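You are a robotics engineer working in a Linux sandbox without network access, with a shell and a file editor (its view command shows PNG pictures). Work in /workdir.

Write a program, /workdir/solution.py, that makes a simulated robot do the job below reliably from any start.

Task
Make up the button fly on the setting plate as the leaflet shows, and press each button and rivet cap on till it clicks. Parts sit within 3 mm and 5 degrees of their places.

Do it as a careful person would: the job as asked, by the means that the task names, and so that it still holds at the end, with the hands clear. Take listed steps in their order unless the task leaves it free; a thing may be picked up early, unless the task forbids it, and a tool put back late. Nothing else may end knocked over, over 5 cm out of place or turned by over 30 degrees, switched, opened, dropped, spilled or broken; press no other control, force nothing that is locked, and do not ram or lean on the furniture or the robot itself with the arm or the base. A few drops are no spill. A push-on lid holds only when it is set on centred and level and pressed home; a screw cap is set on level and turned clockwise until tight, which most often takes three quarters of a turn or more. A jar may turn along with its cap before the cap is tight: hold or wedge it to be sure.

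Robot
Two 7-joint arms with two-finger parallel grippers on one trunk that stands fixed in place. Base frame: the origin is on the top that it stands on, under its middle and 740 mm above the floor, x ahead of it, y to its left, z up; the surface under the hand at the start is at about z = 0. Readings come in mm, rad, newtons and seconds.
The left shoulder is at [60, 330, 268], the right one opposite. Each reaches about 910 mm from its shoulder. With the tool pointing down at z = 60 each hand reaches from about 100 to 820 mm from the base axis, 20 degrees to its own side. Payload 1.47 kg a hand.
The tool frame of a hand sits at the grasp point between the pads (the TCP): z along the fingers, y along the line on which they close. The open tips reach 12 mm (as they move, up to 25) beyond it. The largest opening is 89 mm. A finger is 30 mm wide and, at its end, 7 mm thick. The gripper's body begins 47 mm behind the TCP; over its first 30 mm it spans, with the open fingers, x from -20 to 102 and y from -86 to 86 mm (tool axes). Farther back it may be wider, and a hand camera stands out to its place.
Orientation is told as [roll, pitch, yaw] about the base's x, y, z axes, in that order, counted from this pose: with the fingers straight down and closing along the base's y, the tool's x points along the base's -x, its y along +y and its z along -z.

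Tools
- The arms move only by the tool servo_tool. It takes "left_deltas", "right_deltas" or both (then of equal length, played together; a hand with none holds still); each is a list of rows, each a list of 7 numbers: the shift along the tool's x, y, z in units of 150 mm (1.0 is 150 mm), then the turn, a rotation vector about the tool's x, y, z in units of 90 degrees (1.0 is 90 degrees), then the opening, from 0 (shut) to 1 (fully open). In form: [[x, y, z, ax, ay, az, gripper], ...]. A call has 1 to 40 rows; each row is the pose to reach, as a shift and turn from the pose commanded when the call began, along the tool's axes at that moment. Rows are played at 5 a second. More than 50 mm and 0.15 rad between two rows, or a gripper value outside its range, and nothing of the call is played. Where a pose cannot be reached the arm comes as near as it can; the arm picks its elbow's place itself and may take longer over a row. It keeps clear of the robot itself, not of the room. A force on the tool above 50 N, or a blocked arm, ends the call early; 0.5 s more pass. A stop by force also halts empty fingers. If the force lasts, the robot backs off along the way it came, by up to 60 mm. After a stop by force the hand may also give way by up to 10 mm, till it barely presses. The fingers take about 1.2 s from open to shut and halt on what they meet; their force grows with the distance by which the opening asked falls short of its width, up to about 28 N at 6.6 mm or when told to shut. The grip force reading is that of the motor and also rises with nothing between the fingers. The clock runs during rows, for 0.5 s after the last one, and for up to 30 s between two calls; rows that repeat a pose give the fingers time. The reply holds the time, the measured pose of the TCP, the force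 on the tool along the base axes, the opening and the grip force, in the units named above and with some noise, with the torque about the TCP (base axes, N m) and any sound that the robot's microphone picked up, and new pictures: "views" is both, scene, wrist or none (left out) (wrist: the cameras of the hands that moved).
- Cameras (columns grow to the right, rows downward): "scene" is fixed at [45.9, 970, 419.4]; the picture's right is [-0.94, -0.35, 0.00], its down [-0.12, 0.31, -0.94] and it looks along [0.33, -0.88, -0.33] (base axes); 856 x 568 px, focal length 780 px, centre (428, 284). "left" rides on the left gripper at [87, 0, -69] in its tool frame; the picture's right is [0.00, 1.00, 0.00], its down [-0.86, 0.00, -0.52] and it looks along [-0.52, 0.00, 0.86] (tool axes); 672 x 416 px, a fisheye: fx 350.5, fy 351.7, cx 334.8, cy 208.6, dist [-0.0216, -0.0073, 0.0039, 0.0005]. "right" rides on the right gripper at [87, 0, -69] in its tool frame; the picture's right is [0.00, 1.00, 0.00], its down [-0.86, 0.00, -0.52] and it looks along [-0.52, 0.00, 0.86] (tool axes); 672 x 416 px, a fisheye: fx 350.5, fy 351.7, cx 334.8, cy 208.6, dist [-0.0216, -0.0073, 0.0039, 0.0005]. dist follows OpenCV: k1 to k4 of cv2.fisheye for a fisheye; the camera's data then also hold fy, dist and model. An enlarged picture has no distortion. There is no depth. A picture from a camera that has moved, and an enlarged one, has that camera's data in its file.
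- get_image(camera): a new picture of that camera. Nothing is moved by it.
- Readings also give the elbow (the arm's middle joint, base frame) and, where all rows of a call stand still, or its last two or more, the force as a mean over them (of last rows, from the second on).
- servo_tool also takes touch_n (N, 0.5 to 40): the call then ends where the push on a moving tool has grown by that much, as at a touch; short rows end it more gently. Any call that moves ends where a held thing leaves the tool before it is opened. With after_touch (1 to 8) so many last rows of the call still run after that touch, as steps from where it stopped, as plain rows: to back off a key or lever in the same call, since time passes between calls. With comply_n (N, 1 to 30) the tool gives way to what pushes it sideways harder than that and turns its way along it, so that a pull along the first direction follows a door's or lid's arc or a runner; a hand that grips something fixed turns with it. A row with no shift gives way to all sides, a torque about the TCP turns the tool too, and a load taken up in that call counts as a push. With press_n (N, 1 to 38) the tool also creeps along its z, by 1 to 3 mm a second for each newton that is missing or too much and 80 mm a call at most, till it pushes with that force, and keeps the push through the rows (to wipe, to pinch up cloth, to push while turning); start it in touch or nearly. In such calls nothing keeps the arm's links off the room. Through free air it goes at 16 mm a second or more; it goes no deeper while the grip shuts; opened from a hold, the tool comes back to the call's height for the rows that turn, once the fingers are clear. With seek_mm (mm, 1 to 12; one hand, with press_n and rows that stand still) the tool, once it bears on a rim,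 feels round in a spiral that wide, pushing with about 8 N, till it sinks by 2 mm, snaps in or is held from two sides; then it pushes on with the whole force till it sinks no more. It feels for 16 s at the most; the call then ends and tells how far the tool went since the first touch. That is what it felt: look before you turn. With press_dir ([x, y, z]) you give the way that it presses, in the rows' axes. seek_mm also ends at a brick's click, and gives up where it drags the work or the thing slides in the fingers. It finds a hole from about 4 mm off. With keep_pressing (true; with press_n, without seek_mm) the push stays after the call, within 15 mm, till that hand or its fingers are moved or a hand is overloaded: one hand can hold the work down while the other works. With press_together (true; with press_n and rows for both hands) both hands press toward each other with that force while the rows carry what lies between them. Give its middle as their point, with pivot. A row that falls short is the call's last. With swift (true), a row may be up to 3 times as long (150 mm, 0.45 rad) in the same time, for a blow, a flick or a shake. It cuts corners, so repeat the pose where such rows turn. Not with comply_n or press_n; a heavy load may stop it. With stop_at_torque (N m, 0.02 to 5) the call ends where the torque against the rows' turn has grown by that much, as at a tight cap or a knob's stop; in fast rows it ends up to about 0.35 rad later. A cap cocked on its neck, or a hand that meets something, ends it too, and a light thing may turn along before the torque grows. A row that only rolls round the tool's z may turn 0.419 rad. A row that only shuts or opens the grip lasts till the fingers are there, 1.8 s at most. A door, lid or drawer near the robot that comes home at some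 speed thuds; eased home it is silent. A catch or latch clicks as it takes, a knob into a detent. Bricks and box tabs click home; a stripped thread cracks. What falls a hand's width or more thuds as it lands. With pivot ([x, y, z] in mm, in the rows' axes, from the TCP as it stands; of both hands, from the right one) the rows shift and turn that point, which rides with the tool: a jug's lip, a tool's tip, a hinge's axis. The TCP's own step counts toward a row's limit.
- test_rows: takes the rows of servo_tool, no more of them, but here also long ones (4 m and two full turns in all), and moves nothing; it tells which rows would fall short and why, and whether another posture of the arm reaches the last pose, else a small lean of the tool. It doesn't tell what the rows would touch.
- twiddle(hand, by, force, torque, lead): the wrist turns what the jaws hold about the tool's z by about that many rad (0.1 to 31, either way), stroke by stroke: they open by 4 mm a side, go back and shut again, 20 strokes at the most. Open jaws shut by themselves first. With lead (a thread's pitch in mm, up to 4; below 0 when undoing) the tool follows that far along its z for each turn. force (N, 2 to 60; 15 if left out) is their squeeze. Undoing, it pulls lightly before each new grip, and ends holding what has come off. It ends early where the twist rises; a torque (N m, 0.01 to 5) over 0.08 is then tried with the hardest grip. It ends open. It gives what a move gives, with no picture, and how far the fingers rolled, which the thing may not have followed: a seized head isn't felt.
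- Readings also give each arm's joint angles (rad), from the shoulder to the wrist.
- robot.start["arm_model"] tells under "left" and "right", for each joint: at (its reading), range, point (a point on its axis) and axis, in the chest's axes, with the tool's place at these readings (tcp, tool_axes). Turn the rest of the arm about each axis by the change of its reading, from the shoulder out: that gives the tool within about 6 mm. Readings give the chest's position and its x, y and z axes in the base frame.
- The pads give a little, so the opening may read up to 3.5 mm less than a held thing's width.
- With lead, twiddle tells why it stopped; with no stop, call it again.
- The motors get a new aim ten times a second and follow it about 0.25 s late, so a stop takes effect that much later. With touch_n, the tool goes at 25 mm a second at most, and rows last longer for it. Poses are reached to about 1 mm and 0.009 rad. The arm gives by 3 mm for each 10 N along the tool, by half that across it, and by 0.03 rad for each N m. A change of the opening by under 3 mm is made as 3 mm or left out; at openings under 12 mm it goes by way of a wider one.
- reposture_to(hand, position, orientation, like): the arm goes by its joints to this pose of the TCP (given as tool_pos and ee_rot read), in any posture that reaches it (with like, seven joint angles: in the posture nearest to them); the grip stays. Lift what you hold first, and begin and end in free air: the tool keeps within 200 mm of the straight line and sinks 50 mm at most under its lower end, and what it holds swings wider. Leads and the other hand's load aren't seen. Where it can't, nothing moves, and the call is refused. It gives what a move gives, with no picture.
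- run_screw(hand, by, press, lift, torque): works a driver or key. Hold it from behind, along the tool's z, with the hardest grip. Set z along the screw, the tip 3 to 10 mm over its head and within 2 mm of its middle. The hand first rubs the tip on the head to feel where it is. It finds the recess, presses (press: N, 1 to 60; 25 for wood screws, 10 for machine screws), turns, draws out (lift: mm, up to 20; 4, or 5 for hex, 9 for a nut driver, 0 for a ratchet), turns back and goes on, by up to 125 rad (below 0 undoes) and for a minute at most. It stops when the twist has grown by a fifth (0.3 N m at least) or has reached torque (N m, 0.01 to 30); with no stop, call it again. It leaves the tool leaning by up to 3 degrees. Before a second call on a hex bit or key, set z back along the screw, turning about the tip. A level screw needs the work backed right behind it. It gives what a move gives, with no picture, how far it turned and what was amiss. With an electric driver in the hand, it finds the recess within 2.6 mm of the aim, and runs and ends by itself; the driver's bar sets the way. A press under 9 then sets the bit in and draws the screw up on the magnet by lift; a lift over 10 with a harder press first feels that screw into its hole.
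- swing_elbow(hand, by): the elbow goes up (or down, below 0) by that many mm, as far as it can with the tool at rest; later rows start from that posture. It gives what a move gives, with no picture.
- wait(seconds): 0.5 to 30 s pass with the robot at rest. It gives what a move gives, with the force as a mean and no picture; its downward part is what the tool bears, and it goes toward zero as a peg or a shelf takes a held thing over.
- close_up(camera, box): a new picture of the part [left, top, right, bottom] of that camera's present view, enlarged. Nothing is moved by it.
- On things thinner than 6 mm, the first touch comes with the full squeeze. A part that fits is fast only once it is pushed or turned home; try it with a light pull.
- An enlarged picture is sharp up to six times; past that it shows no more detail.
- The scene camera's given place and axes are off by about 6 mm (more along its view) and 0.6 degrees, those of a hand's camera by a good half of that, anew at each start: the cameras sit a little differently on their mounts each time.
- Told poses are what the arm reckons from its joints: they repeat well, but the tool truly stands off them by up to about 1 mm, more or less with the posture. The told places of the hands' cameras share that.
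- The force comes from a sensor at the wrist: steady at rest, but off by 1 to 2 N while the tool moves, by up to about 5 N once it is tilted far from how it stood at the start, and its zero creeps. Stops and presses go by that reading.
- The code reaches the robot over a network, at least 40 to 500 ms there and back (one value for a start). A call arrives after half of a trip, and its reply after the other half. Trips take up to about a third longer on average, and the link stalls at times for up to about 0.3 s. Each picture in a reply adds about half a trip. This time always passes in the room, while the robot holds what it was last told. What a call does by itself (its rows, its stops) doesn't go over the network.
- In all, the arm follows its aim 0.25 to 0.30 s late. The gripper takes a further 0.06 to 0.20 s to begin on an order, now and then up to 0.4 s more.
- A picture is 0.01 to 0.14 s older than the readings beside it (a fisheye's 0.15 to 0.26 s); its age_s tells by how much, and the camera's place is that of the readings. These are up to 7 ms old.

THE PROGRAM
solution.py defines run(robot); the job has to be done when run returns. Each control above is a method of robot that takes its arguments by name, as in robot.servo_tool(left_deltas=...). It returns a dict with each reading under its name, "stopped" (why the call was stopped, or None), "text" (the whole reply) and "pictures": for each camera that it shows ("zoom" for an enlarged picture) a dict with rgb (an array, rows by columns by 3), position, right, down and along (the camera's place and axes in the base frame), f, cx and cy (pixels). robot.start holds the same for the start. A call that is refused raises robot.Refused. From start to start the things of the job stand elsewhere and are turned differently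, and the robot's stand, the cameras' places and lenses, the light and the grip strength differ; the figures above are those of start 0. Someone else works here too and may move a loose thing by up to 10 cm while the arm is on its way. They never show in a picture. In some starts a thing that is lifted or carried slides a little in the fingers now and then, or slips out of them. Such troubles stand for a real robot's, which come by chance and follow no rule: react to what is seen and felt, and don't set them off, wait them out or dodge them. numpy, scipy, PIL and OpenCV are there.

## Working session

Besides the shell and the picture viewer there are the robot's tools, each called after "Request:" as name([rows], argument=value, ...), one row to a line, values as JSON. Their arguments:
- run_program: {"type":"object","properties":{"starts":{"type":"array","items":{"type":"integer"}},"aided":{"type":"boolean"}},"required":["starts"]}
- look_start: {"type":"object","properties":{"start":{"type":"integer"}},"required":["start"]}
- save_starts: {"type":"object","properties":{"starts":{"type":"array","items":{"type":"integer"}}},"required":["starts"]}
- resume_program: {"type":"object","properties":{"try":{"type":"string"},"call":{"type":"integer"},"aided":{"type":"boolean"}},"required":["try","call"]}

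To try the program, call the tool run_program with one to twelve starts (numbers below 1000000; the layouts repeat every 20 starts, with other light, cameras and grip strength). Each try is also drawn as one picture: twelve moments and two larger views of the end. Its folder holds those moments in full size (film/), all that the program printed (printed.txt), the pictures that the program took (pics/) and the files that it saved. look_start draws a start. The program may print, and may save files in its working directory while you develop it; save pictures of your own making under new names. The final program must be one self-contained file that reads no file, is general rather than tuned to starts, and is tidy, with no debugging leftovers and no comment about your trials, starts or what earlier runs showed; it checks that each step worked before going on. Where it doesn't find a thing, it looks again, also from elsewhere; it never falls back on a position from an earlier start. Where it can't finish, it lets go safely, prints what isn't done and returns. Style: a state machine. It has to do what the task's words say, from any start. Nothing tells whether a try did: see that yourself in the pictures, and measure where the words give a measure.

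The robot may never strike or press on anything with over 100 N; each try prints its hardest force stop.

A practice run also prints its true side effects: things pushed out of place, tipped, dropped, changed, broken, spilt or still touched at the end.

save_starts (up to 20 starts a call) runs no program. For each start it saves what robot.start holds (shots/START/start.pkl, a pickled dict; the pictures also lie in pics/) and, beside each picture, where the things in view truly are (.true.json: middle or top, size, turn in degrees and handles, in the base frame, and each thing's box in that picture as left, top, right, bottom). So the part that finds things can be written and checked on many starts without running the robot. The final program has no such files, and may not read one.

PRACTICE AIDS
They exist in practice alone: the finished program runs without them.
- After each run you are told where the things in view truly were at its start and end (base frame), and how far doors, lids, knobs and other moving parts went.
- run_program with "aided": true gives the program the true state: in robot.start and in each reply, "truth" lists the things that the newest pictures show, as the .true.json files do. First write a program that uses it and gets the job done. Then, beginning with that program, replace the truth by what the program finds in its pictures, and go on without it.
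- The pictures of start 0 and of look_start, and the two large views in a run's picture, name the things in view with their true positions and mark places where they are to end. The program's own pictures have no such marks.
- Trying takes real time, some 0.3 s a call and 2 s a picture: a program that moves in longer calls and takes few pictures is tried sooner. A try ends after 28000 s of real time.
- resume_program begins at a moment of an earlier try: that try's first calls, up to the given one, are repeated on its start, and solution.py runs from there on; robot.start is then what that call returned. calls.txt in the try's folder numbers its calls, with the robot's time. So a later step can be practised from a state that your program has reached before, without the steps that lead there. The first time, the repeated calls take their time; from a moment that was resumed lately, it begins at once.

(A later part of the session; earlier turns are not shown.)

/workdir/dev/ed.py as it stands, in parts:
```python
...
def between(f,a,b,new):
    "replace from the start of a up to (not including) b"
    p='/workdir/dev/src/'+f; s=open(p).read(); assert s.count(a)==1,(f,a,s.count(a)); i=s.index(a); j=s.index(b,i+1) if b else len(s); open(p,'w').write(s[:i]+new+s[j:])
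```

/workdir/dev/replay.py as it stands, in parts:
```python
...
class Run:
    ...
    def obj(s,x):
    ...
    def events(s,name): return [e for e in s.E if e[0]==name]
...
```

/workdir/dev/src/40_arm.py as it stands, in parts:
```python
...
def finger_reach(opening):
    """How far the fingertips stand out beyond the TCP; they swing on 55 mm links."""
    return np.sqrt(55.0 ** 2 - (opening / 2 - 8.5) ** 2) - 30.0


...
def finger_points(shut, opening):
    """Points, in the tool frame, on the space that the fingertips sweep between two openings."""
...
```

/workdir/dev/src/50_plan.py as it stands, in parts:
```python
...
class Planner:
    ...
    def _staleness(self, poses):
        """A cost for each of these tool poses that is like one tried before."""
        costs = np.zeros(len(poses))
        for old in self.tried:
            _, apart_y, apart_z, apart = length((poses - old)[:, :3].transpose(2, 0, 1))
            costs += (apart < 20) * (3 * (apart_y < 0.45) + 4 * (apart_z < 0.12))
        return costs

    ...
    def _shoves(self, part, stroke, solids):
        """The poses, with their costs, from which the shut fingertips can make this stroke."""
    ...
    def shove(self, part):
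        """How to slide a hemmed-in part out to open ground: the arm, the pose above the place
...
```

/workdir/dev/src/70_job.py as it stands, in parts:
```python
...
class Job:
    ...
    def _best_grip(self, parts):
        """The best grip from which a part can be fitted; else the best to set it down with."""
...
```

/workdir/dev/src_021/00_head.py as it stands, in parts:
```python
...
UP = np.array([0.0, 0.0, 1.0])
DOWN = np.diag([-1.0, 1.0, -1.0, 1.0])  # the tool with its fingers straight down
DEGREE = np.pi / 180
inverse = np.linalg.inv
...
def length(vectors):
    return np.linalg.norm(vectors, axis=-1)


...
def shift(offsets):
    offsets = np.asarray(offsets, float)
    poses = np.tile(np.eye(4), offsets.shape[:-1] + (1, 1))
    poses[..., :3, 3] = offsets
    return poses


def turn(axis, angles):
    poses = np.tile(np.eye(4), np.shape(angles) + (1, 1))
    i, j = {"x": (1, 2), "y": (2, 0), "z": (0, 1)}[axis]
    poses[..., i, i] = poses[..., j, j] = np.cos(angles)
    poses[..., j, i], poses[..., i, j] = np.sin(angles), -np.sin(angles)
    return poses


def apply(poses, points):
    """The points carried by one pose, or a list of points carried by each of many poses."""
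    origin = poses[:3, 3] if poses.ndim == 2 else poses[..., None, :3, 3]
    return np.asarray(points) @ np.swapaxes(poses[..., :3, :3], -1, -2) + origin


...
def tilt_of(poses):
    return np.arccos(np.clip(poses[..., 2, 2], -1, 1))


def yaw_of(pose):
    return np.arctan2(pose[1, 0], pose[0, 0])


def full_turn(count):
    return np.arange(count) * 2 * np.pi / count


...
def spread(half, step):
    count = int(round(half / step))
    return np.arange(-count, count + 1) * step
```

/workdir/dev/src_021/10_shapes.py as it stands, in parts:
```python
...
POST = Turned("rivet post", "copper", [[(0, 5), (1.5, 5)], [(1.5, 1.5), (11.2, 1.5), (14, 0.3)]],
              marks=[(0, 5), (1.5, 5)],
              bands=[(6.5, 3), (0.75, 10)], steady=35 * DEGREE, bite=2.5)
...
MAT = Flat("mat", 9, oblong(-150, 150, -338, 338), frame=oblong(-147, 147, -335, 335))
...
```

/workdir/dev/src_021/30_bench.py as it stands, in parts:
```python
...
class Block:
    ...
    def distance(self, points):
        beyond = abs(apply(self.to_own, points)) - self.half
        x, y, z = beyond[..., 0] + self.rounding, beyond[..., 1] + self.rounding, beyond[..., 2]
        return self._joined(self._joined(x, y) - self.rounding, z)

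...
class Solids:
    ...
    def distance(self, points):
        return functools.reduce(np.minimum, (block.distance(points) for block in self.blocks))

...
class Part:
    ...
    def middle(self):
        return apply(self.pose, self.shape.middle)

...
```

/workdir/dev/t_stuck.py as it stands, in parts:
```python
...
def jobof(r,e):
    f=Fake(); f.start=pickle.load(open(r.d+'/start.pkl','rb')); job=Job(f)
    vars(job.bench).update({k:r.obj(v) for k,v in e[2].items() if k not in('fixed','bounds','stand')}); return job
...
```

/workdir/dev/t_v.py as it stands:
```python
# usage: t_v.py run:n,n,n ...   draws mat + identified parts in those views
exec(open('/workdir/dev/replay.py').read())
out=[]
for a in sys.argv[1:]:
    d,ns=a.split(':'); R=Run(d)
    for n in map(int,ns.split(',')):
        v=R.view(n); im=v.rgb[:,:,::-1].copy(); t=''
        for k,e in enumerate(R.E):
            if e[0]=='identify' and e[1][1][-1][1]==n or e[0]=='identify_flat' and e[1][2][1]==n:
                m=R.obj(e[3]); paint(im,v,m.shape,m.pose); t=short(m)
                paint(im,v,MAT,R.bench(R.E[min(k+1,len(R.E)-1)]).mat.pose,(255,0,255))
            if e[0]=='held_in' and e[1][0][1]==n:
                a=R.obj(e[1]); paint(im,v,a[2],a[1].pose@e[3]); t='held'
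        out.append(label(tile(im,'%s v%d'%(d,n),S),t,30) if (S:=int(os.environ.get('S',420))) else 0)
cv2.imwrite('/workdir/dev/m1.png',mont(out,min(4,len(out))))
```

Request:
run_program(starts=[0,1,2,6,7,9,10,18], aided=true)

```text
start 0: the program ran to its end; ended at 857 s after 427 calls; force stops 0; side effects: none; picture: runs/023_start0/film.png
truly, at the start (base frame, mm): button tack middle [195.0, -5.0, 15.0], turned -90.0 degrees; button tack middle [207.0, -40.0, 15.0], turned -90.0 degrees; button tack middle [175.0, 51.0, 15.0], turned 143.0 degrees; button tack middle [160.0, -254.0, 6.0], turned -168.0 degrees; button tack middle [119.0, -88.0, 6.0], turned -116.0 degrees; rivet post middle [442.0, 215.0, 16.0], turned -3.0 degrees; rivet post middle [410.0, 66.0, 16.0], turned 9.0 degrees; denim fly piece middle [349.0, 373.0, 25.0], turned -90.0 degrees; leather patch middle [410.0, -40.0, 23.0], turned 0.0 degrees; jeans button middle [260.0, 0.0, 14.0], turned -90.0 degrees; jeans button middle [296.0, -165.0, 14.0], turned -21.0 degrees; jeans button middle [286.0, -44.0, 14.0], turned -25.0 degrees; jeans button middle [368.0, -146.0, 14.0], turned -168.0 degrees; jeans button middle [334.0, -89.0, 14.0], turned -128.0 degrees; rivet cap middle [172.0, 108.0, 13.0], turned 134.0 degrees; rivet cap middle [174.0, -35.0, 13.0], turned 4.0 degrees
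truly, at the end (base frame, mm): button tack middle [474.0, 220.0, 6.0], turned 119.0 degrees; button tack middle [315.0, 230.0, 25.0], turned -150.0 degrees; button tack middle [475.0, 253.0, 6.0], turned 91.0 degrees; button tack middle [315.0, 192.0, 25.0], turned -56.0 degrees; rivet post middle [270.0, 231.0, 26.0], turned -3.0 degrees; rivet post middle [228.0, 231.0, 26.0], turned -76.0 degrees; denim fly piece middle [349.0, 373.0, 25.0], turned -90.0 degrees; leather patch middle [410.0, -40.0, 23.0], turned 0.0 degrees; jeans button middle [260.0, 0.0, 14.0], turned -90.0 degrees; jeans button middle [296.0, -165.0, 14.0], turned -21.0 degrees; jeans button middle [286.0, -44.0, 14.0], turned -25.0 degrees; jeans button middle [368.0, -146.0, 14.0], turned -168.0 degrees; jeans button middle [334.0, -89.0, 14.0], turned -128.0 degrees; rivet cap middle [172.0, 108.0, 13.0], turned 134.0 degrees; rivet cap middle [174.0, -35.0, 13.0], turned 4.0 degrees; small blue jeans middle [348.0, 684.0, 30.0], its own corners (two of the hem, then the upper outer ends) [[342.0, 695.0, 2.0], [265.0, 687.0, 6.0], [246.0, 630.0, 16.0], [343.0, 743.0, 61.0]], the middle of its top edge [352.0, 672.0, 37.0], 22% lying open
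INJECT rivet post [475. 112.  34.]
carry: injected
seated rivet post
INJECT rivet post [474. 157.  33.]
carry: injected
shove rivet post[478.24 171.08   2.89]/111 right [  -0. -260.    0.] 11s
shove rivet post[479.61 120.55   2.93]/111 left [  -0. -260.    0.] 23s
shove rivet post[481.2   76.84   2.93]/111 left [  -0. -190.    0.] 24s
shove: the fingers met something beside the rivet post
shove rivet post[481.82  76.61   2.89]/111 left [  -0. -260.    0.] 13s
shove rivet post[485.04  63.16   7.  ]/0 left [ 0. 25. -0.] 10s
shove rivet post[484.45  80.19   7.  ]/0 left [  -0. -260.    0.] 10s
seated rivet post
INJECT tack [474. 218.  34.]
carry: injected
seated tack
INJECT tack [475. 251.  33.]
carry: injected
seated tack
Not fitted: 3 x tack, 1 x denim, 1 x leather patch, 5 x button, 2 x rivet cap
clock 856 real 1322 views 147

start 1: the program ran to its end; ended at 1018 s after 557 calls; force stops 0; side effects: none; picture: runs/023_start1/film.png
truly, at the start (base frame, mm): button tack middle [245.0, -55.0, 15.0], turned -90.0 degrees; button tack middle [257.0, -90.0, 15.0], turned -90.0 degrees; button tack middle [508.0, -137.0, 15.0], turned 1.0 degrees; button tack middle [275.0, -261.0, 6.0], turned 11.0 degrees; button tack middle [252.0, -228.0, 15.0], turned -134.0 degrees; rivet post middle [405.0, -35.0, 16.0], turned -56.0 degrees; rivet post middle [498.0, -7.0, 16.0], turned -24.0 degrees; denim fly piece middle [399.0, 323.0, 25.0], turned -90.0 degrees; leather patch middle [460.0, -90.0, 23.0], turned 0.0 degrees; jeans button middle [310.0, -50.0, 14.0], turned -90.0 degrees; jeans button middle [325.0, -88.0, 14.0], turned -90.0 degrees; jeans button middle [351.0, -135.0, 14.0], turned 104.0 degrees; jeans button middle [213.0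, 29.0, 14.0], turned -95.0 degrees; jeans button middle [310.0, -228.0, 14.0], turned -114.0 degrees; rivet cap middle [473.0, -242.0, 4.0], turned -116.0 degrees; rivet cap middle [390.0, -243.0, 4.0], turned 91.0 degrees
truly, at the end (base frame, mm): button tack middle [245.0, -55.0, 15.0], turned -90.0 degrees; button tack middle [257.0, -90.0, 15.0], turned -90.0 degrees; button tack middle [508.0, -137.0, 15.0], turned 1.0 degrees; button tack middle [275.0, -261.0, 6.0], turned 11.0 degrees; button tack middle [252.0, -228.0, 15.0], turned -134.0 degrees; rivet post middle [321.0, 180.0, 26.0], turned -34.0 degrees; rivet post middle [541.0, 243.0, 3.0], turned -102.0 degrees; denim fly piece middle [399.0, 323.0, 25.0], turned -90.0 degrees; leather patch middle [460.0, -90.0, 23.0], turned 0.0 degrees; jeans button middle [310.0, -50.0, 14.0], turned -90.0 degrees; jeans button middle [325.0, -88.0, 14.0], turned -90.0 degrees; jeans button middle [351.0, -135.0, 14.0], turned 104.0 degrees; jeans button middle [213.0, 29.0, 14.0], turned -95.0 degrees; jeans button middle [310.0, -228.0, 14.0], turned -114.0 degrees; rivet cap middle [473.0, -242.0, 4.0], turned -116.0 degrees; rivet cap middle [390.0, -243.0, 4.0], turned 91.0 degrees
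INJECT rivet post [522. 127.  33.]
carry: injected
seated rivet post
shove rivet post[531.13 139.86   2.87]/110 left [ -0. 130.   0.] 15s
shove rivet post[539.98 245.47   2.85]/110 left [-0. 25.  0.] 7s
shove rivet post[540.12 245.39   2.85]/110 left [-0. 25.  0.] 5s
shove rivet post[540.17 246.01   2.92]/111 left [-0. 25.  0.] 6s
shove rivet post[540.29 245.45   2.94]/112 left [-0. 25.  0.] 18s
shove rivet post[540.21 245.45   2.86]/110 left [-18. -18.  -0.] 11s
shove rivet post[540.86 242.52   2.92]/111 left [-0. 70.  0.] 13s
shove rivet post[540.64 242.15   2.86]/110 left [-0. 70.  0.] 6s
shove rivet post[540.71 242.11   2.87]/110 left [-0. 70.  0.] 8s
shove rivet post[540.72 242.09   2.88]/111 left [-0. 70.  0.] 6s
shove rivet post[540.87 242.81   2.88]/111 left [-0. 70.  0.] 5s
shove rivet post[540.67 242.37   2.86]/110 left [-0. 70.  0.] 6s
shove rivet post[540.91 242.33   3.04]/108 left [-0. 70.  0.] 5s
shove rivet post[540.77 242.07   2.86]/110 left [-0. 70.  0.] 5s
Not fitted: 1 x rivet post, 5 x tack, 1 x denim, 1 x leather patch, 5 x button, 2 x rivet cap
clock 1018 real 1521 views 239

start 2: the program ran to its end; ended at 758 s after 334 calls; force stops 0; side effects: none; picture: runs/023_start2/film.png
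truly, at the start (base frame, mm): button tack middle [195.0, -5.0, 15.0], turned -90.0 degrees; button tack middle [207.0, -40.0, 15.0], turned -90.0 degrees; button tack middle [326.0, -147.0, 15.0], turned 30.0 degrees; button tack middle [193.0, -190.0, 6.0], turned -36.0 degrees; button tack middle [225.0, -190.0, 6.0], turned -66.0 degrees; rivet post middle [391.0, 64.0, 16.0], turned 15.0 degrees; rivet post middle [326.0, 25.0, 16.0], turned -40.0 degrees; denim fly piece middle [349.0, 373.0, 25.0], turned -90.0 degrees; leather patch middle [410.0, -40.0, 23.0], turned 0.0 degrees; jeans button middle [260.0, 0.0, 14.0], turned -90.0 degrees; jeans button middle [171.0, 88.0, 14.0], turned -62.0 degrees; jeans button middle [324.0, -98.0, 14.0], turned 17.0 degrees; jeans button middle [451.0, -130.0, 14.0], turned 52.0 degrees; jeans button middle [138.0, -56.0, 5.0], turned 79.0 degrees; rivet cap middle [435.0, -183.0, 6.0], turned 180.0 degrees; rivet cap middle [361.0, -171.0, 13.0], turned 127.0 degrees
truly, at the end (base frame, mm): button tack middle [473.0, 151.0, 6.0], turned -149.0 degrees; button tack middle [315.0, 230.0, 25.0], turned -151.0 degrees; button tack middle [315.0, 192.0, 25.0], turned 9.0 degrees; button tack middle [193.0, -190.0, 6.0], turned -36.0 degrees; button tack middle [225.0, -190.0, 6.0], turned -66.0 degrees; rivet post middle [228.0, 230.0, 26.0], turned -148.0 degrees; rivet post middle [269.0, 230.0, 26.0], turned 7.0 degrees; denim fly piece middle [349.0, 373.0, 25.0], turned -90.0 degrees; leather patch middle [410.0, -40.0, 23.0], turned 0.0 degrees; jeans button middle [260.0, 0.0, 14.0], turned -90.0 degrees; jeans button middle [171.0, 88.0, 14.0], turned -62.0 degrees; jeans button middle [324.0, -98.0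, 14.0], turned 17.0 degrees; jeans button middle [451.0, -130.0, 14.0], turned 52.0 degrees; jeans button middle [138.0, -56.0, 5.0], turned 79.0 degrees; rivet cap middle [435.0, -183.0, 6.0], turned 180.0 degrees; rivet cap middle [361.0, -171.0, 13.0], turned 127.0 degrees
INJECT rivet post [473. 189.  34.]
carry: injected
seated rivet post
shove rivet post[475.74 190.88   7.  ]/0 left [  0. 190.   0.] 11s
INJECT rivet post [473.  79.  33.]
carry: injected
seated rivet post
INJECT tack [473. 149.  33.]
carry: injected
seated tack
INJECT tack [474. -11.  32.]
carry: reposture_to was refused: it found no way there; nothing moved
seated tack
Not fitted: 3 x tack, 1 x denim, 1 x leather patch, 5 x button, 2 x rivet cap
clock 757 real 1029 views 109

start 6: the program ran to its end; ended at 882 s after 466 calls; force stops 0; side effects: none; picture: runs/023_start6/film.png
truly, at the start (base frame, mm): button tack middle [195.0, -5.0, 15.0], turned -90.0 degrees; button tack middle [207.0, -40.0, 15.0], turned -90.0 degrees; button tack middle [269.0, -174.0, 15.0], turned 10.0 degrees; button tack middle [69.0, -154.0, 6.0], turned 130.0 degrees; button tack middle [123.0, -160.0, 6.0], turned 92.0 degrees; rivet post middle [458.0, 195.0, 16.0], turned 109.0 degrees; rivet post middle [474.0, 13.0, 3.0], turned -103.0 degrees; denim fly piece middle [349.0, 373.0, 25.0], turned -90.0 degrees; leather patch middle [410.0, -40.0, 23.0], turned 0.0 degrees; jeans button middle [260.0, 0.0, 14.0], turned -90.0 degrees; jeans button middle [353.0, -68.0, 14.0], turned 52.0 degrees; jeans button middle [372.0, -111.0, 14.0], turned -98.0 degrees; jeans button middle [424.0, -129.0, 14.0], turned 79.0 degrees; jeans button middle [452.0, -87.0, 14.0], turned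 -135.0 degrees; rivet cap middle [152.0, -68.0, 4.0], turned -105.0 degrees; rivet cap middle [385.0, -183.0, 6.0], turned -180.0 degrees
truly, at the end (base frame, mm): button tack middle [314.0, 192.0, 25.0], turned 5.0 degrees; button tack middle [314.0, 231.0, 25.0], turned -30.0 degrees; button tack middle [484.0, 151.0, 6.0], turned 91.0 degrees; button tack middle [69.0, -154.0, 6.0], turned 130.0 degrees; button tack middle [77.0, -182.0, 6.0], turned 93.0 degrees; rivet post middle [270.0, 230.0, 26.0], turned 116.0 degrees; rivet post middle [227.0, 230.0, 26.0], turned -45.0 degrees; denim fly piece middle [349.0, 373.0, 25.0], turned -90.0 degrees; leather patch middle [410.0, -40.0, 23.0], turned 0.0 degrees; jeans button middle [260.0, 0.0, 14.0], turned -90.0 degrees; jeans button middle [353.0, -68.0, 14.0], turned 52.0 degrees; jeans button middle [372.0, -111.0, 14.0], turned -98.0 degrees; jeans button middle [424.0, -129.0, 14.0], turned 79.0 degrees; jeans button middle [452.0, -87.0, 14.0], turned -135.0 degrees; rivet cap middle [152.0, -68.0, 4.0], turned -105.0 degrees; rivet cap middle [385.0, -183.0, 6.0], turned -180.0 degrees
INJECT rivet post [476. 198.  32.]
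carry: injected
seated rivet post
INJECT rivet post [475. 106.  31.]
carry: injected
seated rivet post
INJECT tack [476. 182.  32.]
carry: injected
seated tack
pick: stopped in row 7 (right hand): the held thing left the tool; the commanded pose is now the measured one
approach: the tack is no longer where it was
INJECT tack [475. 150.  33.]
carry: injected
seated tack
Not fitted: 3 x tack, 1 x denim, 1 x leather patch, 5 x button, 2 x rivet cap
clock 882 real 1335 views 170

start 7: the program ran to its end; ended at 714 s after 397 calls; force stops 0; side effects: none; picture: runs/023_start7/film.png
truly, at the start (base frame, mm): button tack middle [195.0, -5.0, 15.0], turned -90.0 degrees; button tack middle [207.0, -40.0, 15.0], turned -90.0 degrees; button tack middle [147.0, -5.0, 3.0], turned 22.0 degrees; button tack middle [109.0, -90.0, 6.0], turned 95.0 degrees; button tack middle [187.0, -194.0, 6.0], turned 134.0 degrees; rivet post middle [423.0, 193.0, 16.0], turned 45.0 degrees; rivet post middle [377.0, 61.0, 16.0], turned -154.0 degrees; denim fly piece middle [349.0, 373.0, 25.0], turned -90.0 degrees; leather patch middle [410.0, -40.0, 23.0], turned 0.0 degrees; jeans button middle [260.0, 0.0, 14.0], turned -90.0 degrees; jeans button middle [438.0, -96.0, 14.0], turned 119.0 degrees; jeans button middle [304.0, -86.0, 14.0], turned 7.0 degrees; jeans button middle [357.0, -179.0, 14.0], turned 96.0 degrees; jeans button middle [378.0, -87.0, 14.0], turned 110.0 degrees; rivet cap middle [385.0, -148.0, 13.0], turned -13.0 degrees; rivet cap middle [151.0, 63.0, 4.0], turned 27.0 degrees
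truly, at the end (base frame, mm): button tack middle [476.0, -35.0, 6.0], turned 148.0 degrees; button tack middle [314.0, 231.0, 25.0], turned -150.0 degrees; button tack middle [147.0, -5.0, 3.0], turned 22.0 degrees; button tack middle [109.0, -90.0, 6.0], turned 95.0 degrees; button tack middle [315.0, 192.0, 25.0], turned -43.0 degrees; rivet post middle [270.0, 230.0, 26.0], turned -20.0 degrees; rivet post middle [227.0, 230.0, 26.0], turned 56.0 degrees; denim fly piece middle [349.0, 373.0, 25.0], turned -90.0 degrees; leather patch middle [410.0, -40.0, 23.0], turned 0.0 degrees; jeans button middle [260.0, 0.0, 14.0], turned -90.0 degrees; jeans button middle [438.0, -96.0, 14.0], turned 119.0 degrees; jeans button middle [304.0, -86.0, 14.0], turned 7.0 degrees; jeans button middle [357.0, -179.0, 14.0], turned 96.0 degrees; jeans button middle [378.0, -87.0, 14.0], turned 110.0 degrees; rivet cap middle [385.0, -148.0, 13.0], turned -13.0 degrees; rivet cap middle [151.0, 63.0, 4.0], turned 27.0 degrees
INJECT rivet post [476. 203.  33.]
carry: injected
carry: stopped (right hand): the held thing left the tool; the commanded pose is now the measured one
seated rivet post
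shove rivet post[486.8  186.18   2.91]/109 left [ -0. 260.   0.] 12s
shove: the fingers met something beside the rivet post
shove rivet post[486.48 186.06   2.93]/112 left [   0. -260.   -0.] 14s
shove rivet post[488.33  66.35   2.87]/110 left [   0. -190.   -0.] 32s
INJECT rivet post [475.  33.  33.]
carry: stopped (right hand): the held thing left the tool; the commanded pose is now the measured one
seated rivet post
INJECT tack [475. -36.  31.]
carry: injected
seated tack
INJECT tack [476.  18.  34.]
carry: reposture_to was refused: it found no way there; nothing moved
seated tack
Not fitted: 3 x tack, 1 x denim, 1 x leather patch, 5 x button, 2 x rivet cap
clock 714 real 1081 views 129

start 9: the program ran to its end; ended at 867 s after 463 calls; force stops 0; side effects: none; picture: runs/023_start9/film.png
truly, at the start (base frame, mm): button tack middle [245.0, -55.0, 15.0], turned -90.0 degrees; button tack middle [257.0, -90.0, 15.0], turned -90.0 degrees; button tack middle [469.0, -197.0, 15.0], turned -6.0 degrees; button tack middle [281.0, -265.0, 6.0], turned 58.0 degrees; button tack middle [174.0, -182.0, 6.0], turned -147.0 degrees; rivet post middle [521.0, 217.0, 7.0], turned -114.0 degrees; rivet post middle [472.0, 0.0, 16.0], turned 42.0 degrees; denim fly piece middle [400.0, 323.0, 25.0], turned -90.0 degrees; leather patch middle [460.0, -90.0, 23.0], turned 0.0 degrees; jeans button middle [310.0, -50.0, 14.0], turned -90.0 degrees; jeans button middle [370.0, -165.0, 14.0], turned -151.0 degrees; jeans button middle [376.0, -225.0, 14.0], turned -52.0 degrees; jeans button middle [199.0, -79.0, 7.0], turned 48.0 degrees; jeans button middle [302.0, -148.0, 14.0], turned -119.0 degrees; rivet cap middle [349.0, -26.0, 13.0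], turned -168.0 degrees; rivet cap middle [479.0, -142.0, 13.0], turned 28.0 degrees
truly, at the end (base frame, mm): button tack middle [538.0, 175.0, 6.0], turned 47.0 degrees; button tack middle [365.0, 142.0, 25.0], turned -31.0 degrees; button tack middle [365.0, 180.0, 25.0], turned -132.0 degrees; button tack middle [281.0, -265.0, 6.0], turned 58.0 degrees; button tack middle [174.0, -182.0, 6.0], turned -147.0 degrees; rivet post middle [320.0, 180.0, 26.0], turned -145.0 degrees; rivet post middle [278.0, 180.0, 26.0], turned -91.0 degrees; denim fly piece middle [400.0, 323.0, 25.0], turned -90.0 degrees; leather patch middle [460.0, -90.0, 23.0], turned 0.0 degrees; jeans button middle [310.0, -50.0, 14.0], turned -90.0 degrees; jeans button middle [370.0, -165.0, 14.0], turned -151.0 degrees; jeans button middle [376.0, -225.0, 14.0], turned -53.0 degrees; jeans button middle [199.0, -79.0, 7.0], turned 48.0 degrees; jeans button middle [302.0, -148.0, 14.0], turned -119.0 degrees; rivet cap middle [349.0, -26.0, 13.0], turned -168.0 degrees; rivet cap middle [479.0, -142.0, 13.0], turned 28.0 degrees
INJECT rivet post [536.  -2.  27.]
carry: injected
seated rivet post
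shove rivet post[543.2  -26.61   2.94]/112 left [ 49. -50.  -0.] 44s
INJECT rivet post [534. 199.  29.]
carry: injected
shove rivet post[547.26 217.15   2.94]/112 left [  -0. -260.   -0.] 22s
shove rivet post[554.59   5.41   7.  ]/0 left [ -0. -70.  -0.] 13s
shove rivet post[555.27  -5.54   7.  ]/0 right [ -0. -70.  -0.] 11s
seated rivet post
INJECT tack [536.  -2.  34.]
carry: injected
seated tack
INJECT tack [534. 173.  30.]
carry: injected
seated tack
Not fitted: 3 x tack, 1 x denim, 1 x leather patch, 5 x button, 2 x rivet cap
clock 867 real 1349 views 178

start 10: the program ran to its end; ended at 607 s after 315 calls; force stops 0; side effects: none; picture: runs/023_start10/film.png
truly, at the start (base frame, mm): button tack middle [245.0, -55.0, 15.0], turned -90.0 degrees; button tack middle [257.0, -90.0, 15.0], turned -90.0 degrees; button tack middle [414.0, -132.0, 15.0], turned 133.0 degrees; button tack middle [216.0, -201.0, 15.0], turned 66.0 degrees; button tack middle [143.0, -133.0, 6.0], turned -10.0 degrees; rivet post middle [445.0, 36.0, 16.0], turned 74.0 degrees; rivet post middle [469.0, -5.0, 16.0], turned -26.0 degrees; denim fly piece middle [400.0, 323.0, 25.0], turned -90.0 degrees; leather patch middle [460.0, -90.0, 23.0], turned 0.0 degrees; jeans button middle [310.0, -50.0, 14.0], turned -90.0 degrees; jeans button middle [349.0, -39.0, 14.0], turned -175.0 degrees; jeans button middle [411.0, -245.0, 5.0], turned 174.0 degrees; jeans button middle [457.0, -142.0, 14.0], turned -68.0 degrees; jeans button middle [186.0, -106.0, 5.0], turned 75.0 degrees; rivet cap middle [425.0, -189.0, 13.0], turned 38.0 degrees; rivet cap middle [325.0, -220.0, 13.0], turned 148.0 degrees
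truly, at the end (base frame, mm): button tack middle [523.0, 119.0, 6.0], turned -81.0 degrees; button tack middle [532.0, 143.0, 6.0], turned -164.0 degrees; button tack middle [365.0, 181.0, 25.0], turned -154.0 degrees; button tack middle [365.0, 142.0, 25.0], turned 146.0 degrees; button tack middle [143.0, -133.0, 6.0], turned -10.0 degrees; rivet post middle [278.0, 180.0, 26.0], turned -150.0 degrees; rivet post middle [320.0, 181.0, 26.0], turned 57.0 degrees; denim fly piece middle [400.0, 323.0, 25.0], turned -90.0 degrees; leather patch middle [460.0, -90.0, 23.0], turned 0.0 degrees; jeans button middle [310.0, -50.0, 14.0], turned -90.0 degrees; jeans button middle [349.0, -39.0, 14.0], turned -175.0 degrees; jeans button middle [411.0, -245.0, 5.0], turned 174.0 degrees; jeans button middle [457.0, -142.0, 14.0], turned -69.0 degrees; jeans button middle [186.0, -106.0, 5.0], turned 75.0 degrees; rivet cap middle [425.0, -189.0, 13.0], turned 38.0 degrees; rivet cap middle [325.0, -220.0, 13.0], turned 148.0 degrees
INJECT rivet post [528. 190.  32.]
carry: reposture_to was refused: it found no way there; nothing moved
seated rivet post
INJECT rivet post [528. 142.  31.]
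carry: injected
seated rivet post
INJECT tack [527. 120.  33.]
carry: injected
seated tack
INJECT tack [527. 142.  32.]
carry: injected
seated tack
Not fitted: 3 x tack, 1 x denim, 1 x leather patch, 5 x button, 2 x rivet cap
clock 606 real 900 views 103

start 18: the program ran to its end; ended at 802 s after 393 calls; force stops 0; side effects: none; picture: runs/023_start18/film.png
truly, at the start (base frame, mm): button tack middle [245.0, -55.0, 15.0], turned -90.0 degrees; button tack middle [257.0, -90.0, 15.0], turned -90.0 degrees; button tack middle [413.0, -189.0, 15.0], turned 170.0 degrees; button tack middle [219.0, -141.0, 15.0], turned -19.0 degrees; button tack middle [193.0, -298.0, 6.0], turned -119.0 degrees; rivet post middle [443.0, 197.0, 16.0], turned -2.0 degrees; rivet post middle [458.0, 102.0, 16.0], turned -44.0 degrees; denim fly piece middle [400.0, 323.0, 25.0], turned -90.0 degrees; leather patch middle [460.0, -90.0, 23.0], turned 0.0 degrees; jeans button middle [310.0, -50.0, 14.0], turned -90.0 degrees; jeans button middle [355.0, -58.0, 14.0], turned 73.0 degrees; jeans button middle [297.0, -241.0, 5.0], turned 128.0 degrees; jeans button middle [198.0, -73.0, 5.0], turned 88.0 degrees; jeans button middle [260.0, -131.0, 14.0], turned 104.0 degrees; rivet cap middle [494.0, -161.0, 13.0], turned -121.0 degrees; rivet cap middle [514.0, -115.0, 6.0], turned 91.0 degrees
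truly, at the end (base frame, mm): button tack middle [527.0, -8.0, 6.0], turned -45.0 degrees; button tack middle [365.0, 142.0, 25.0], turned -31.0 degrees; button tack middle [365.0, 180.0, 25.0], turned 158.0 degrees; button tack middle [219.0, -141.0, 15.0], turned -19.0 degrees; button tack middle [193.0, -298.0, 6.0], turned -119.0 degrees; rivet post middle [321.0, 180.0, 26.0], turned -12.0 degrees; rivet post middle [277.0, 180.0, 26.0], turned 128.0 degrees; denim fly piece middle [400.0, 323.0, 25.0], turned -90.0 degrees; leather patch middle [460.0, -90.0, 23.0], turned 0.0 degrees; jeans button middle [310.0, -50.0, 14.0], turned -90.0 degrees; jeans button middle [355.0, -58.0, 14.0], turned 73.0 degrees; jeans button middle [297.0, -241.0, 5.0], turned 128.0 degrees; jeans button middle [198.0, -73.0, 5.0], turned 88.0 degrees; jeans button middle [260.0, -131.0, 14.0], turned 104.0 degrees; rivet cap middle [494.0, -161.0, 13.0], turned -121.0 degrees; rivet cap middle [514.0, -115.0, 6.0], turned 91.0 degrees
INJECT rivet post [527. -26.  31.]
carry: injected
seated rivet post
approach: the rivet post is no longer where it was
INJECT rivet post [526.  36.  32.]
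carry: injected
shove rivet post[539.03  33.52   6.22]/79 right [  -0. -130.   -0.] 9s
shove rivet post[543.77 -64.8    2.93]/111 right [ -0. -25.  -0.] 28s
seated rivet post
INJECT tack [525. 188.  32.]
carry: reposture_to was refused: it found no way there; nothing moved
seated tack
INJECT tack [526.  -4.  29.]
carry: injected
seated tack
Not fitted: 3 x tack, 1 x denim, 1 x leather patch, 5 x button, 2 x rivet cap
clock 802 real 1172 views 129
```

```bash
cd /workdir; cp runs/021_start101/solution.py solution.py; cd dev; grep "refit \[rivet post\[5[34]" ../runs/023_start1/log.txt | cut -c1-100 | sed -n '2p;3p;9p'; n=$(grep "refit \[rivet post\[5[34]" ../runs/023_start1/log.txt | sed -n '2p;3p;9p' | grep -o " v[0-9]*" | tr -d ' v' | paste -sd,); S=450 python t_v.py 023_start1:$n; for s in 1 0 9; do echo == $s; awk '/ SHOVE/{p=1} / RECOVER| RETRY/{p=0} p' ../runs/023_start$s/log.txt | grep -A2 "stopped in" | grep "#" | cut -c1-125 | head -12; done
```

```text
 261.5      refit [rivet post[540.4  245.57   2.89]/111 v66 0.42] -> True (1.4s)
 313.6      refit [rivet post[539.64 245.67   2.85]/110 v78 0.42] -> True (3.2s)
 653.0      refit [rivet post[540.18 242.66   2.87]/110 v156 0.42] -> True (1.5s)
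== 1
 223.0         #131 servo_ left [524.41 111.64  25.1 ] rot [0.156, 0.0, -1.569] F [-0.1, -0.5, 0.2] w 0.0 stopped in row 27 (
 231.2         #132 servo_ left [524.31 242.54  24.9 ] rot [0.156, 0.0, -1.569] F [-0.1, -0.5, 0.0] w 0.0 
 281.1         #160 servo_ left [525.41 223.04  24.8 ] rot [-0.152, 0.002, 1.571] F [-0.2, -0.5, 0.6] w 0.0 stopped in row 27
 284.4         #161 servo_ left [525.41 247.64  24.7 ] rot [-0.152, 0.002, 1.571] F [0.1, -0.7, 0.3] w 0.0 
 335.4         #188 servo_ left [524.61 222.34  24.9 ] rot [0.152, -0.002, -1.571] F [0.5, -0.5, 0.9] w 0.0 stopped in row 28
 338.6         #189 servo_ left [524.71 247.84  24.7 ] rot [0.152, -0.002, -1.571] F [0.2, -0.3, 0.0] w 0.0 
 394.0         #222 servo_ left [524.51 224.14  24.7 ] rot [0.152, 0.0, -1.567] F [0.2, -0.2, 0.6] w 0.0 stopped in row 26 (l
 397.2         #223 servo_ left [525.21 249.04  24.9 ] rot [0.143, 0.0, -1.569] F [0.3, -0.6, 0.4] w 0.0 
 448.1         #249 servo_ left [524.71 222.54  25.  ] rot [-0.15, -0.003, 1.573] F [0.4, 0.0, 0.7] w 0.0 stopped in row 27 (
 451.3         #250 servo_ left [524.51 247.44  25.1 ] rot [-0.15, -0.002, 1.573] F [0.5, -0.5, 0.2] w 0.0 
 500.4         #276 servo_ left [549.21 276.64  25.6 ] rot [0.145, -0.037, -2.096] F [0.3, -0.5, 0.6] w 0.0 stopped in row 27
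 503.6         #277 servo_ left [531.71 259.14  25.6 ] rot [0.145, -0.037, -2.096] F [0.3, -0.1, 0.0] w 0.0 
== 0
 323.5         #178 servo_ right [474.6 196.3  24.6] rot [0.155, 0.002, -1.573] F [-0.4, -0.4, 0.1] w 0.0 stopped in row 27 (
 326.8         #179 servo_ right [475.6 139.5  26.1] rot [0.159, 0.003, -1.573] F [0.0, 0.5, 1.5] w 0.0 stopped in row 10 (ri
 327.9         #180 servo_ right [475.  143.   25.3] rot [0.159, 0.005, -1.573] F [0.3, -0.3, 0.1] w 0.0 
 330.0         #181 servo_ right [474.9 142.6  74.7] rot [0.152, 0.004, -1.573] F [0.3, -0.3, 0.1] w 0.0 
 383.8         #203 servo_ left [476.13 145.97  24.8 ] rot [-0.149, 0.001, 1.571] F [0.5, 0.1, 0.9] w 0.0 stopped in row 26 (
 386.6         #204 servo_ left [475.23 100.67  25.1 ] rot [-0.149, 0.001, 1.571] F [0.5, 0.2, 0.4] w 0.0 stopped in row 8 (l
 387.7         #205 servo_ left [475.93 103.17  25.5 ] rot [-0.149, 0.001, 1.572] F [0.3, 0.2, 0.4] w 0.0 
 390.0         #206 servo_ left [476.03 103.57  75.3 ] rot [-0.149, 0.001, 1.571] F [0.3, 0.1, 0.2] w 0.0 
 446.1         #230 servo_ left [469.53  93.97  35.6 ] rot [-0.002, -0.15, -0.002] F [0.2, 0.1, 1.0] w 0.0 stopped in row 11 
 505.2         #256 servo_ left [469.93 102.37  25.9 ] rot [-0.002, -0.002, -1.569] F [0.6, -0.5, 0.9] w 0.0 stopped in row 2
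 511.0         #257 servo_ left [468.53 -15.23  25.5 ] rot [-0.002, -0.002, -1.578] F [0.0, -1.2, 1.1] w 0.0 stopped in row 1
 512.0         #258 servo_ left [469.03 -11.73  26.5 ] rot [-0.002, -0.001, -1.576] F [-0.1, -0.4, 0.2] w 0.0 
== 9
 237.0         #130 servo_ left [527.87 -13.36  24.9 ] rot [-0.002, 0.0, 0.784] F [-0.5, 0.0, 0.5] w 0.0 stopped in row 25 (l
 238.5         #131 servo_ left [532.77 -18.36  25.9 ] rot [-0.003, 0.0, 0.784] F [-0.5, -0.2, 2.5] w 0.0 stopped in row 5 (l
 239.7         #132 servo_ left [529.47 -15.56  25.6 ] rot [0.0, 0.0, 0.784] F [-0.5, 0.0, 0.1] w 0.0 
 241.7         #133 servo_ left [530.57 -16.16  73.9 ] rot [-0.002, 0.0, 0.784] F [-0.5, 0.0, -0.1] w 0.0 
 379.9         #203 servo_ left [538.47 241.44  26.8 ] rot [-0.159, 0.004, 1.569] F [-0.5, 0.1, 0.2] w 0.0 stopped in row 24 
 390.9         #204 servo_ left [538.67 -18.56  26.2 ] rot [-0.155, 0.004, 1.567] F [-0.6, 0.0, -0.1] w 0.0 
 557.3         #292 servo_ left [542.07  29.34  25.2 ] rot [-0.152, 0.0, 1.569] F [-0.7, 0.4, 0.2] w 0.0 stopped in row 27 (l
 561.2         #293 servo_ left [541.27   1.24  25.3 ] rot [-0.15, 0.0, 1.569] F [-1.0, 0.4, 1.3] w 0.0 stopped in row 16 (le
 562.2         #294 servo_ left [541.87   4.84  25.5 ] rot [-0.152, 0.0, 1.571] F [-0.7, 0.5, 0.5] w 0.0 
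 564.3         #295 servo_ left [541.37   4.94  75.1 ] rot [-0.152, 0.0, 1.571] F [-0.3, 0.3, 0.0] w 0.0 
 648.3         #341 servo_ right [543.   18.2  24.9] rot [0.148, 0.003, -1.573] F [-0.9, 0.5, -0.3] w 0.0 stopped in row 28 (
 656.1         #342 servo_ right [543.2 -51.9  24.9] rot [0.148, 0.003, -1.573] F [-1.1, 0.2, -0.6] w 0.0 Traceback (most recent call last):
  File "/workdir/dev/t_v.py", line 9, in <module>
    if e[0]=='identify' and e[1][1][-1][1]==n or e[0]=='identify_flat' and e[1][2][1]==n:
                                                                           ~~~~^^^
IndexError: list index out of range
```

View /workdir/dev/m1.png

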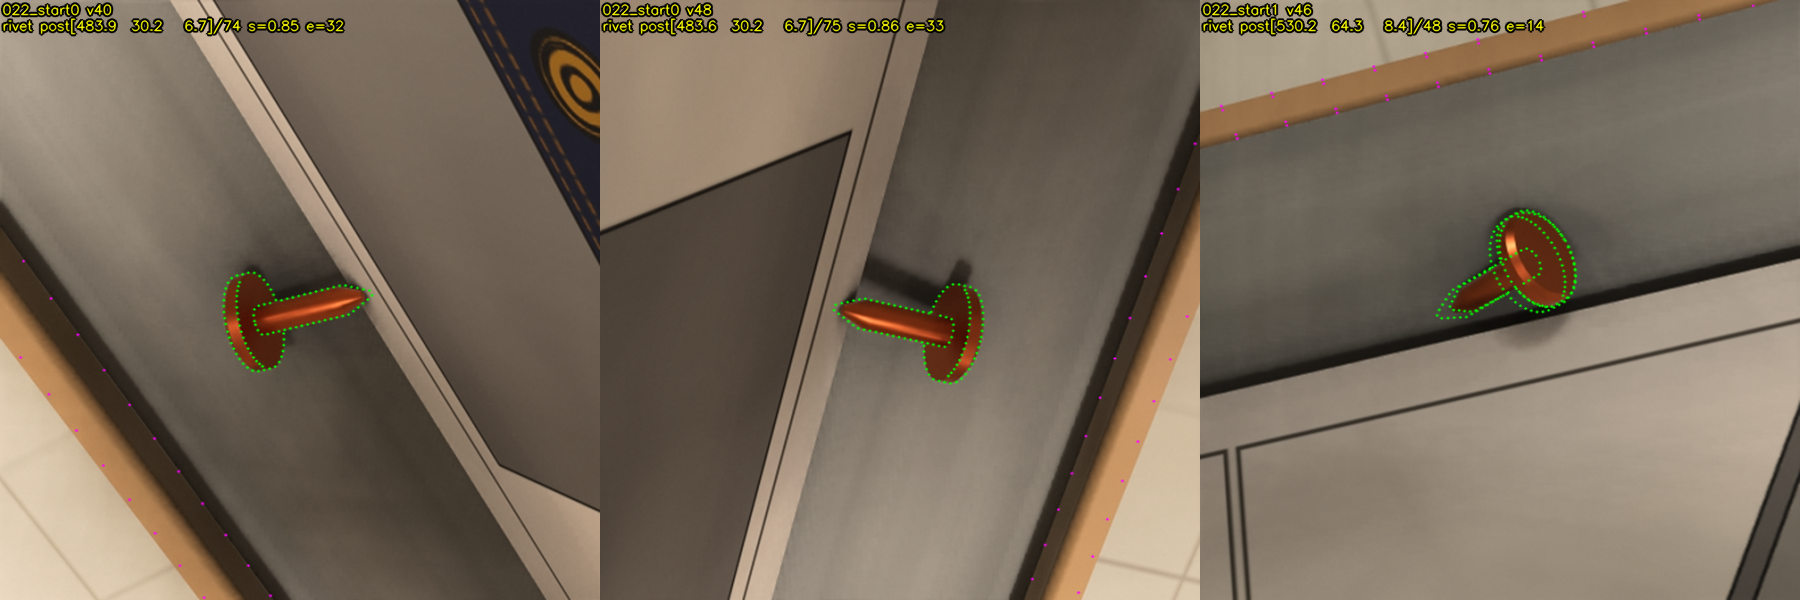

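```bash
cd /workdir/dev; sed -i "s/e\[1\]\[2\]\[1\]==n/e[1][1][1]==n/" t_v.py; cat > e20.py <<'E'
from ed import *
between('50_plan.py','    def _shoves(','    def shove(','''    def _shoves(self, part, stroke, solids):
        """The poses, with their costs, from which the shut fingertips can make this stroke."""
        frame = shift(part.middle) @ turn("z", np.arctan2(stroke[1], stroke[0]))
        cloud, tips = apply(inverse(frame) @ part.pose, part.shape.cloud), finger_points(0, 0)
        asides, leans, skews = (a.ravel() for a in
                                np.meshgrid(spread(15, 1.5), spread(0.3, 0.15), full_turn(24)))
        poses = (shift(np.outer(asides, (0, 1, 0))) @ turn("x", leans) @ turn("z", skews) @ DOWN
                 @ shift(-finger_reach(0) * UP))
        x, y, z = apply(poses, tips).T
        missed = (cloud[:, 1:2] < y.min(axis=0)) | (cloud[:, 1:2] > y.max(axis=0))
        offsets = [cloud[:, 0].min() - x.max(axis=0) - 4, 0 * asides,
                   cloud[:, 2].min() - z.min(axis=0)]
        poses = frame @ shift(np.transpose(offsets)) @ poses
        costs = 0.2 * abs(asides) + 10 * abs(leans) + 4 * abs(np.sin(2 * skews))
        costs += 3 * abs(np.cos(skews)) + 25 * missed.mean(axis=0) ** 3 + self._staleness(poses)
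        for way in np.linspace(0, stroke, 2 + int(length(stroke) / 12)):
            free = solids.distance(apply(poses, tips) + way + 3 * UP).min(axis=1) > 2
            poses, costs = poses[free], costs[free]
        return poses, costs

''')
E
python e20.py; cat > t_gut3.py <<'E'
exec(open('/workdir/dev/t_stuck.py').read().split("if __name__")[0])
for d in sys.argv[1:]:
    R=Run(d); seen=[]
    for e in R.events('_best_grip'):
        ps=R.obj(e[1][0])
        if len(ps)!=1 or ps[0].shape is not POST: continue
        part=ps[0]; job=jobof(R,e); b=job.bench
        if part.middle[0]<apply(b.mat.pose,MAT.high)[0] or any(length(part.middle-s)<2.5 for s in seen): continue
        seen.append(part.middle); b.loose=[p for p in b.loose if length(p.middle-part.middle)>1]; job.seat=job.seats[6]
        t=time.time(); g=job._best_grip([part]); t1=time.time()
        if g: s='%s w%2d l%2.0f c%2.0f'%(g.arm.side[0],g.width,tilt_of(g.pose@DOWN)/DEGREE,g.cost)
        else:
            try: a,h,p,st=job.planner.shove(part); s='shove %s %s yaw %.0f lean %.0f %s'%(a.side,apply(p,finger_reach(0)*UP).round(),yaw_of(p@DOWN)/DEGREE,tilt_of(p@DOWN)/DEGREE,st.round())
            except Setback as x: s=str(x)
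        print(d,part.middle.round(1),part.pose[:3,2].round(1),s,'%.1fs %.1fs'%(t1-t,time.time()-t1),flush=True)
E
(timeout 500 python t_gut3.py 023_start1 023_start9 > o1.txt 2>&1 &) ; timeout 500 python t_gut3.py 023_start0 023_start18; S=400 python t_v.py 023_start1:66,78,156; sleep 20; cat o1.txt
```

```text
023_start0 [472.1 108.7   7. ] [ 0. -0.  1.] r w 3 l40 c22 1.7s 0.0s
023_start0 [477.5 170.8   2.9] [ 0.1  0.9 -0.4] shove left [477. 143.   1.] yaw 90 lean 9 [  0. 260.  -0.] 0.7s 15.4s
023_start0 [479.8 120.1   2.9] [-0.   0.9 -0.3] shove left [480. 146.   1.] yaw 90 lean 9 [  -0. -260.    0.] 0.7s 13.3s
023_start0 [481.4  76.9   2.9] [-0.2  0.9 -0.4] shove left [480. 102.   1.] yaw 90 lean 9 [  -0. -260.    0.] 0.7s 18.7s
023_start0 [484.3  63.2   7. ] [ 0. -0.  1.] shove left [480.  87.   1.] yaw 90 lean 9 [  -0. -190.    0.] 1.1s 21.6s
023_start0 [484.   80.4   7. ] [-0. -0.  1.] shove left [479. 104.   1.] yaw 90 lean 9 [  -0. -190.    0.] 1.0s 16.4s
023_start0 [ 485.6 -175.5    7. ] [-0.  0.  1.] r w 3 l 0 c 1 0.3s 0.0s
023_start18 [529.9 -27.5   7. ] [ 0. -0.  1.] l w 3 l 0 c16 1.6s 0.0s
023_start18 [539.9  33.6   6.4] [ 0.9 -0.2  0.2] shove left [531.  51.   4.] yaw -0 lean 17 [  -0. -130.   -0.] 0.9s 17.2s
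023_start18 [542.9 -65.2   2.9] [-0.3  0.9 -0.4] shove left [532. -48.   4.] yaw -0 lean 17 [ -0. -25.  -0.] 0.8s 27.4s
023_start18 [543.9 -72.2   6. ] [-0.2  1.   0.2] r w10 l 4 c49 1.4s 0.0s
023_start18 [544.5 -73.1   2.9] [-0.2  0.9 -0.4] r w10 l 3 c64 1.5s 0.0s
023_start1 [531.  140.4   2.9] [ 0.7  0.7 -0.4] shove left [528. 113.   1.] yaw 90 lean 9 [ -0. 130.   0.] 1.5s 13.6s
023_start1 [540.4 245.6   2.9] [-0.8 -0.5 -0.4] shove left [524. 261.   2.] yaw 90 lean 9 [25.  0.  0.] 0.8s 11.9s
023_start1 [538.2 244.6   4.8] [-0.9 -0.5 -0. ] shove left [529. 222.   1.] yaw 90 lean 9 [-0. 25.  0.] 0.8s 11.5s
023_start1 [540.9 242.5   2.9] [-0.6 -0.7 -0.4] shove left [529. 217.   3.] yaw 76 lean 17 [-0. 70.  0.] 0.8s 10.0s
023_start9 [522.5 217.    7. ] [-0. -0.  1.] l w 3 l 0 c 2 0.2s 0.0s
023_start9 [543.3 -26.7   3. ] [ 0.2 -0.9 -0.4] shove left [527. -15.  -0.] yaw 45 lean 0 [ 18. -18.  -0.] 0.8s 59.6s
023_start9 [544.3 -31.7   3. ] [ 0.1 -0.9 -0.4] l w10 l 5 c45 1.1s 0.0s
023_start9 [547.8 217.    3. ] [ 0.5  0.7 -0.4] shove left [537. 233.   2.] yaw -0 lean 9 [  -0. -260.   -0.] 0.8s 18.0s
023_start9 [554.7   5.7   7. ] [-0. -0.  1.] shove left [543.  22.   4.] yaw -0 lean 17 [ -0. -70.  -0.] 1.0s 19.9s
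```

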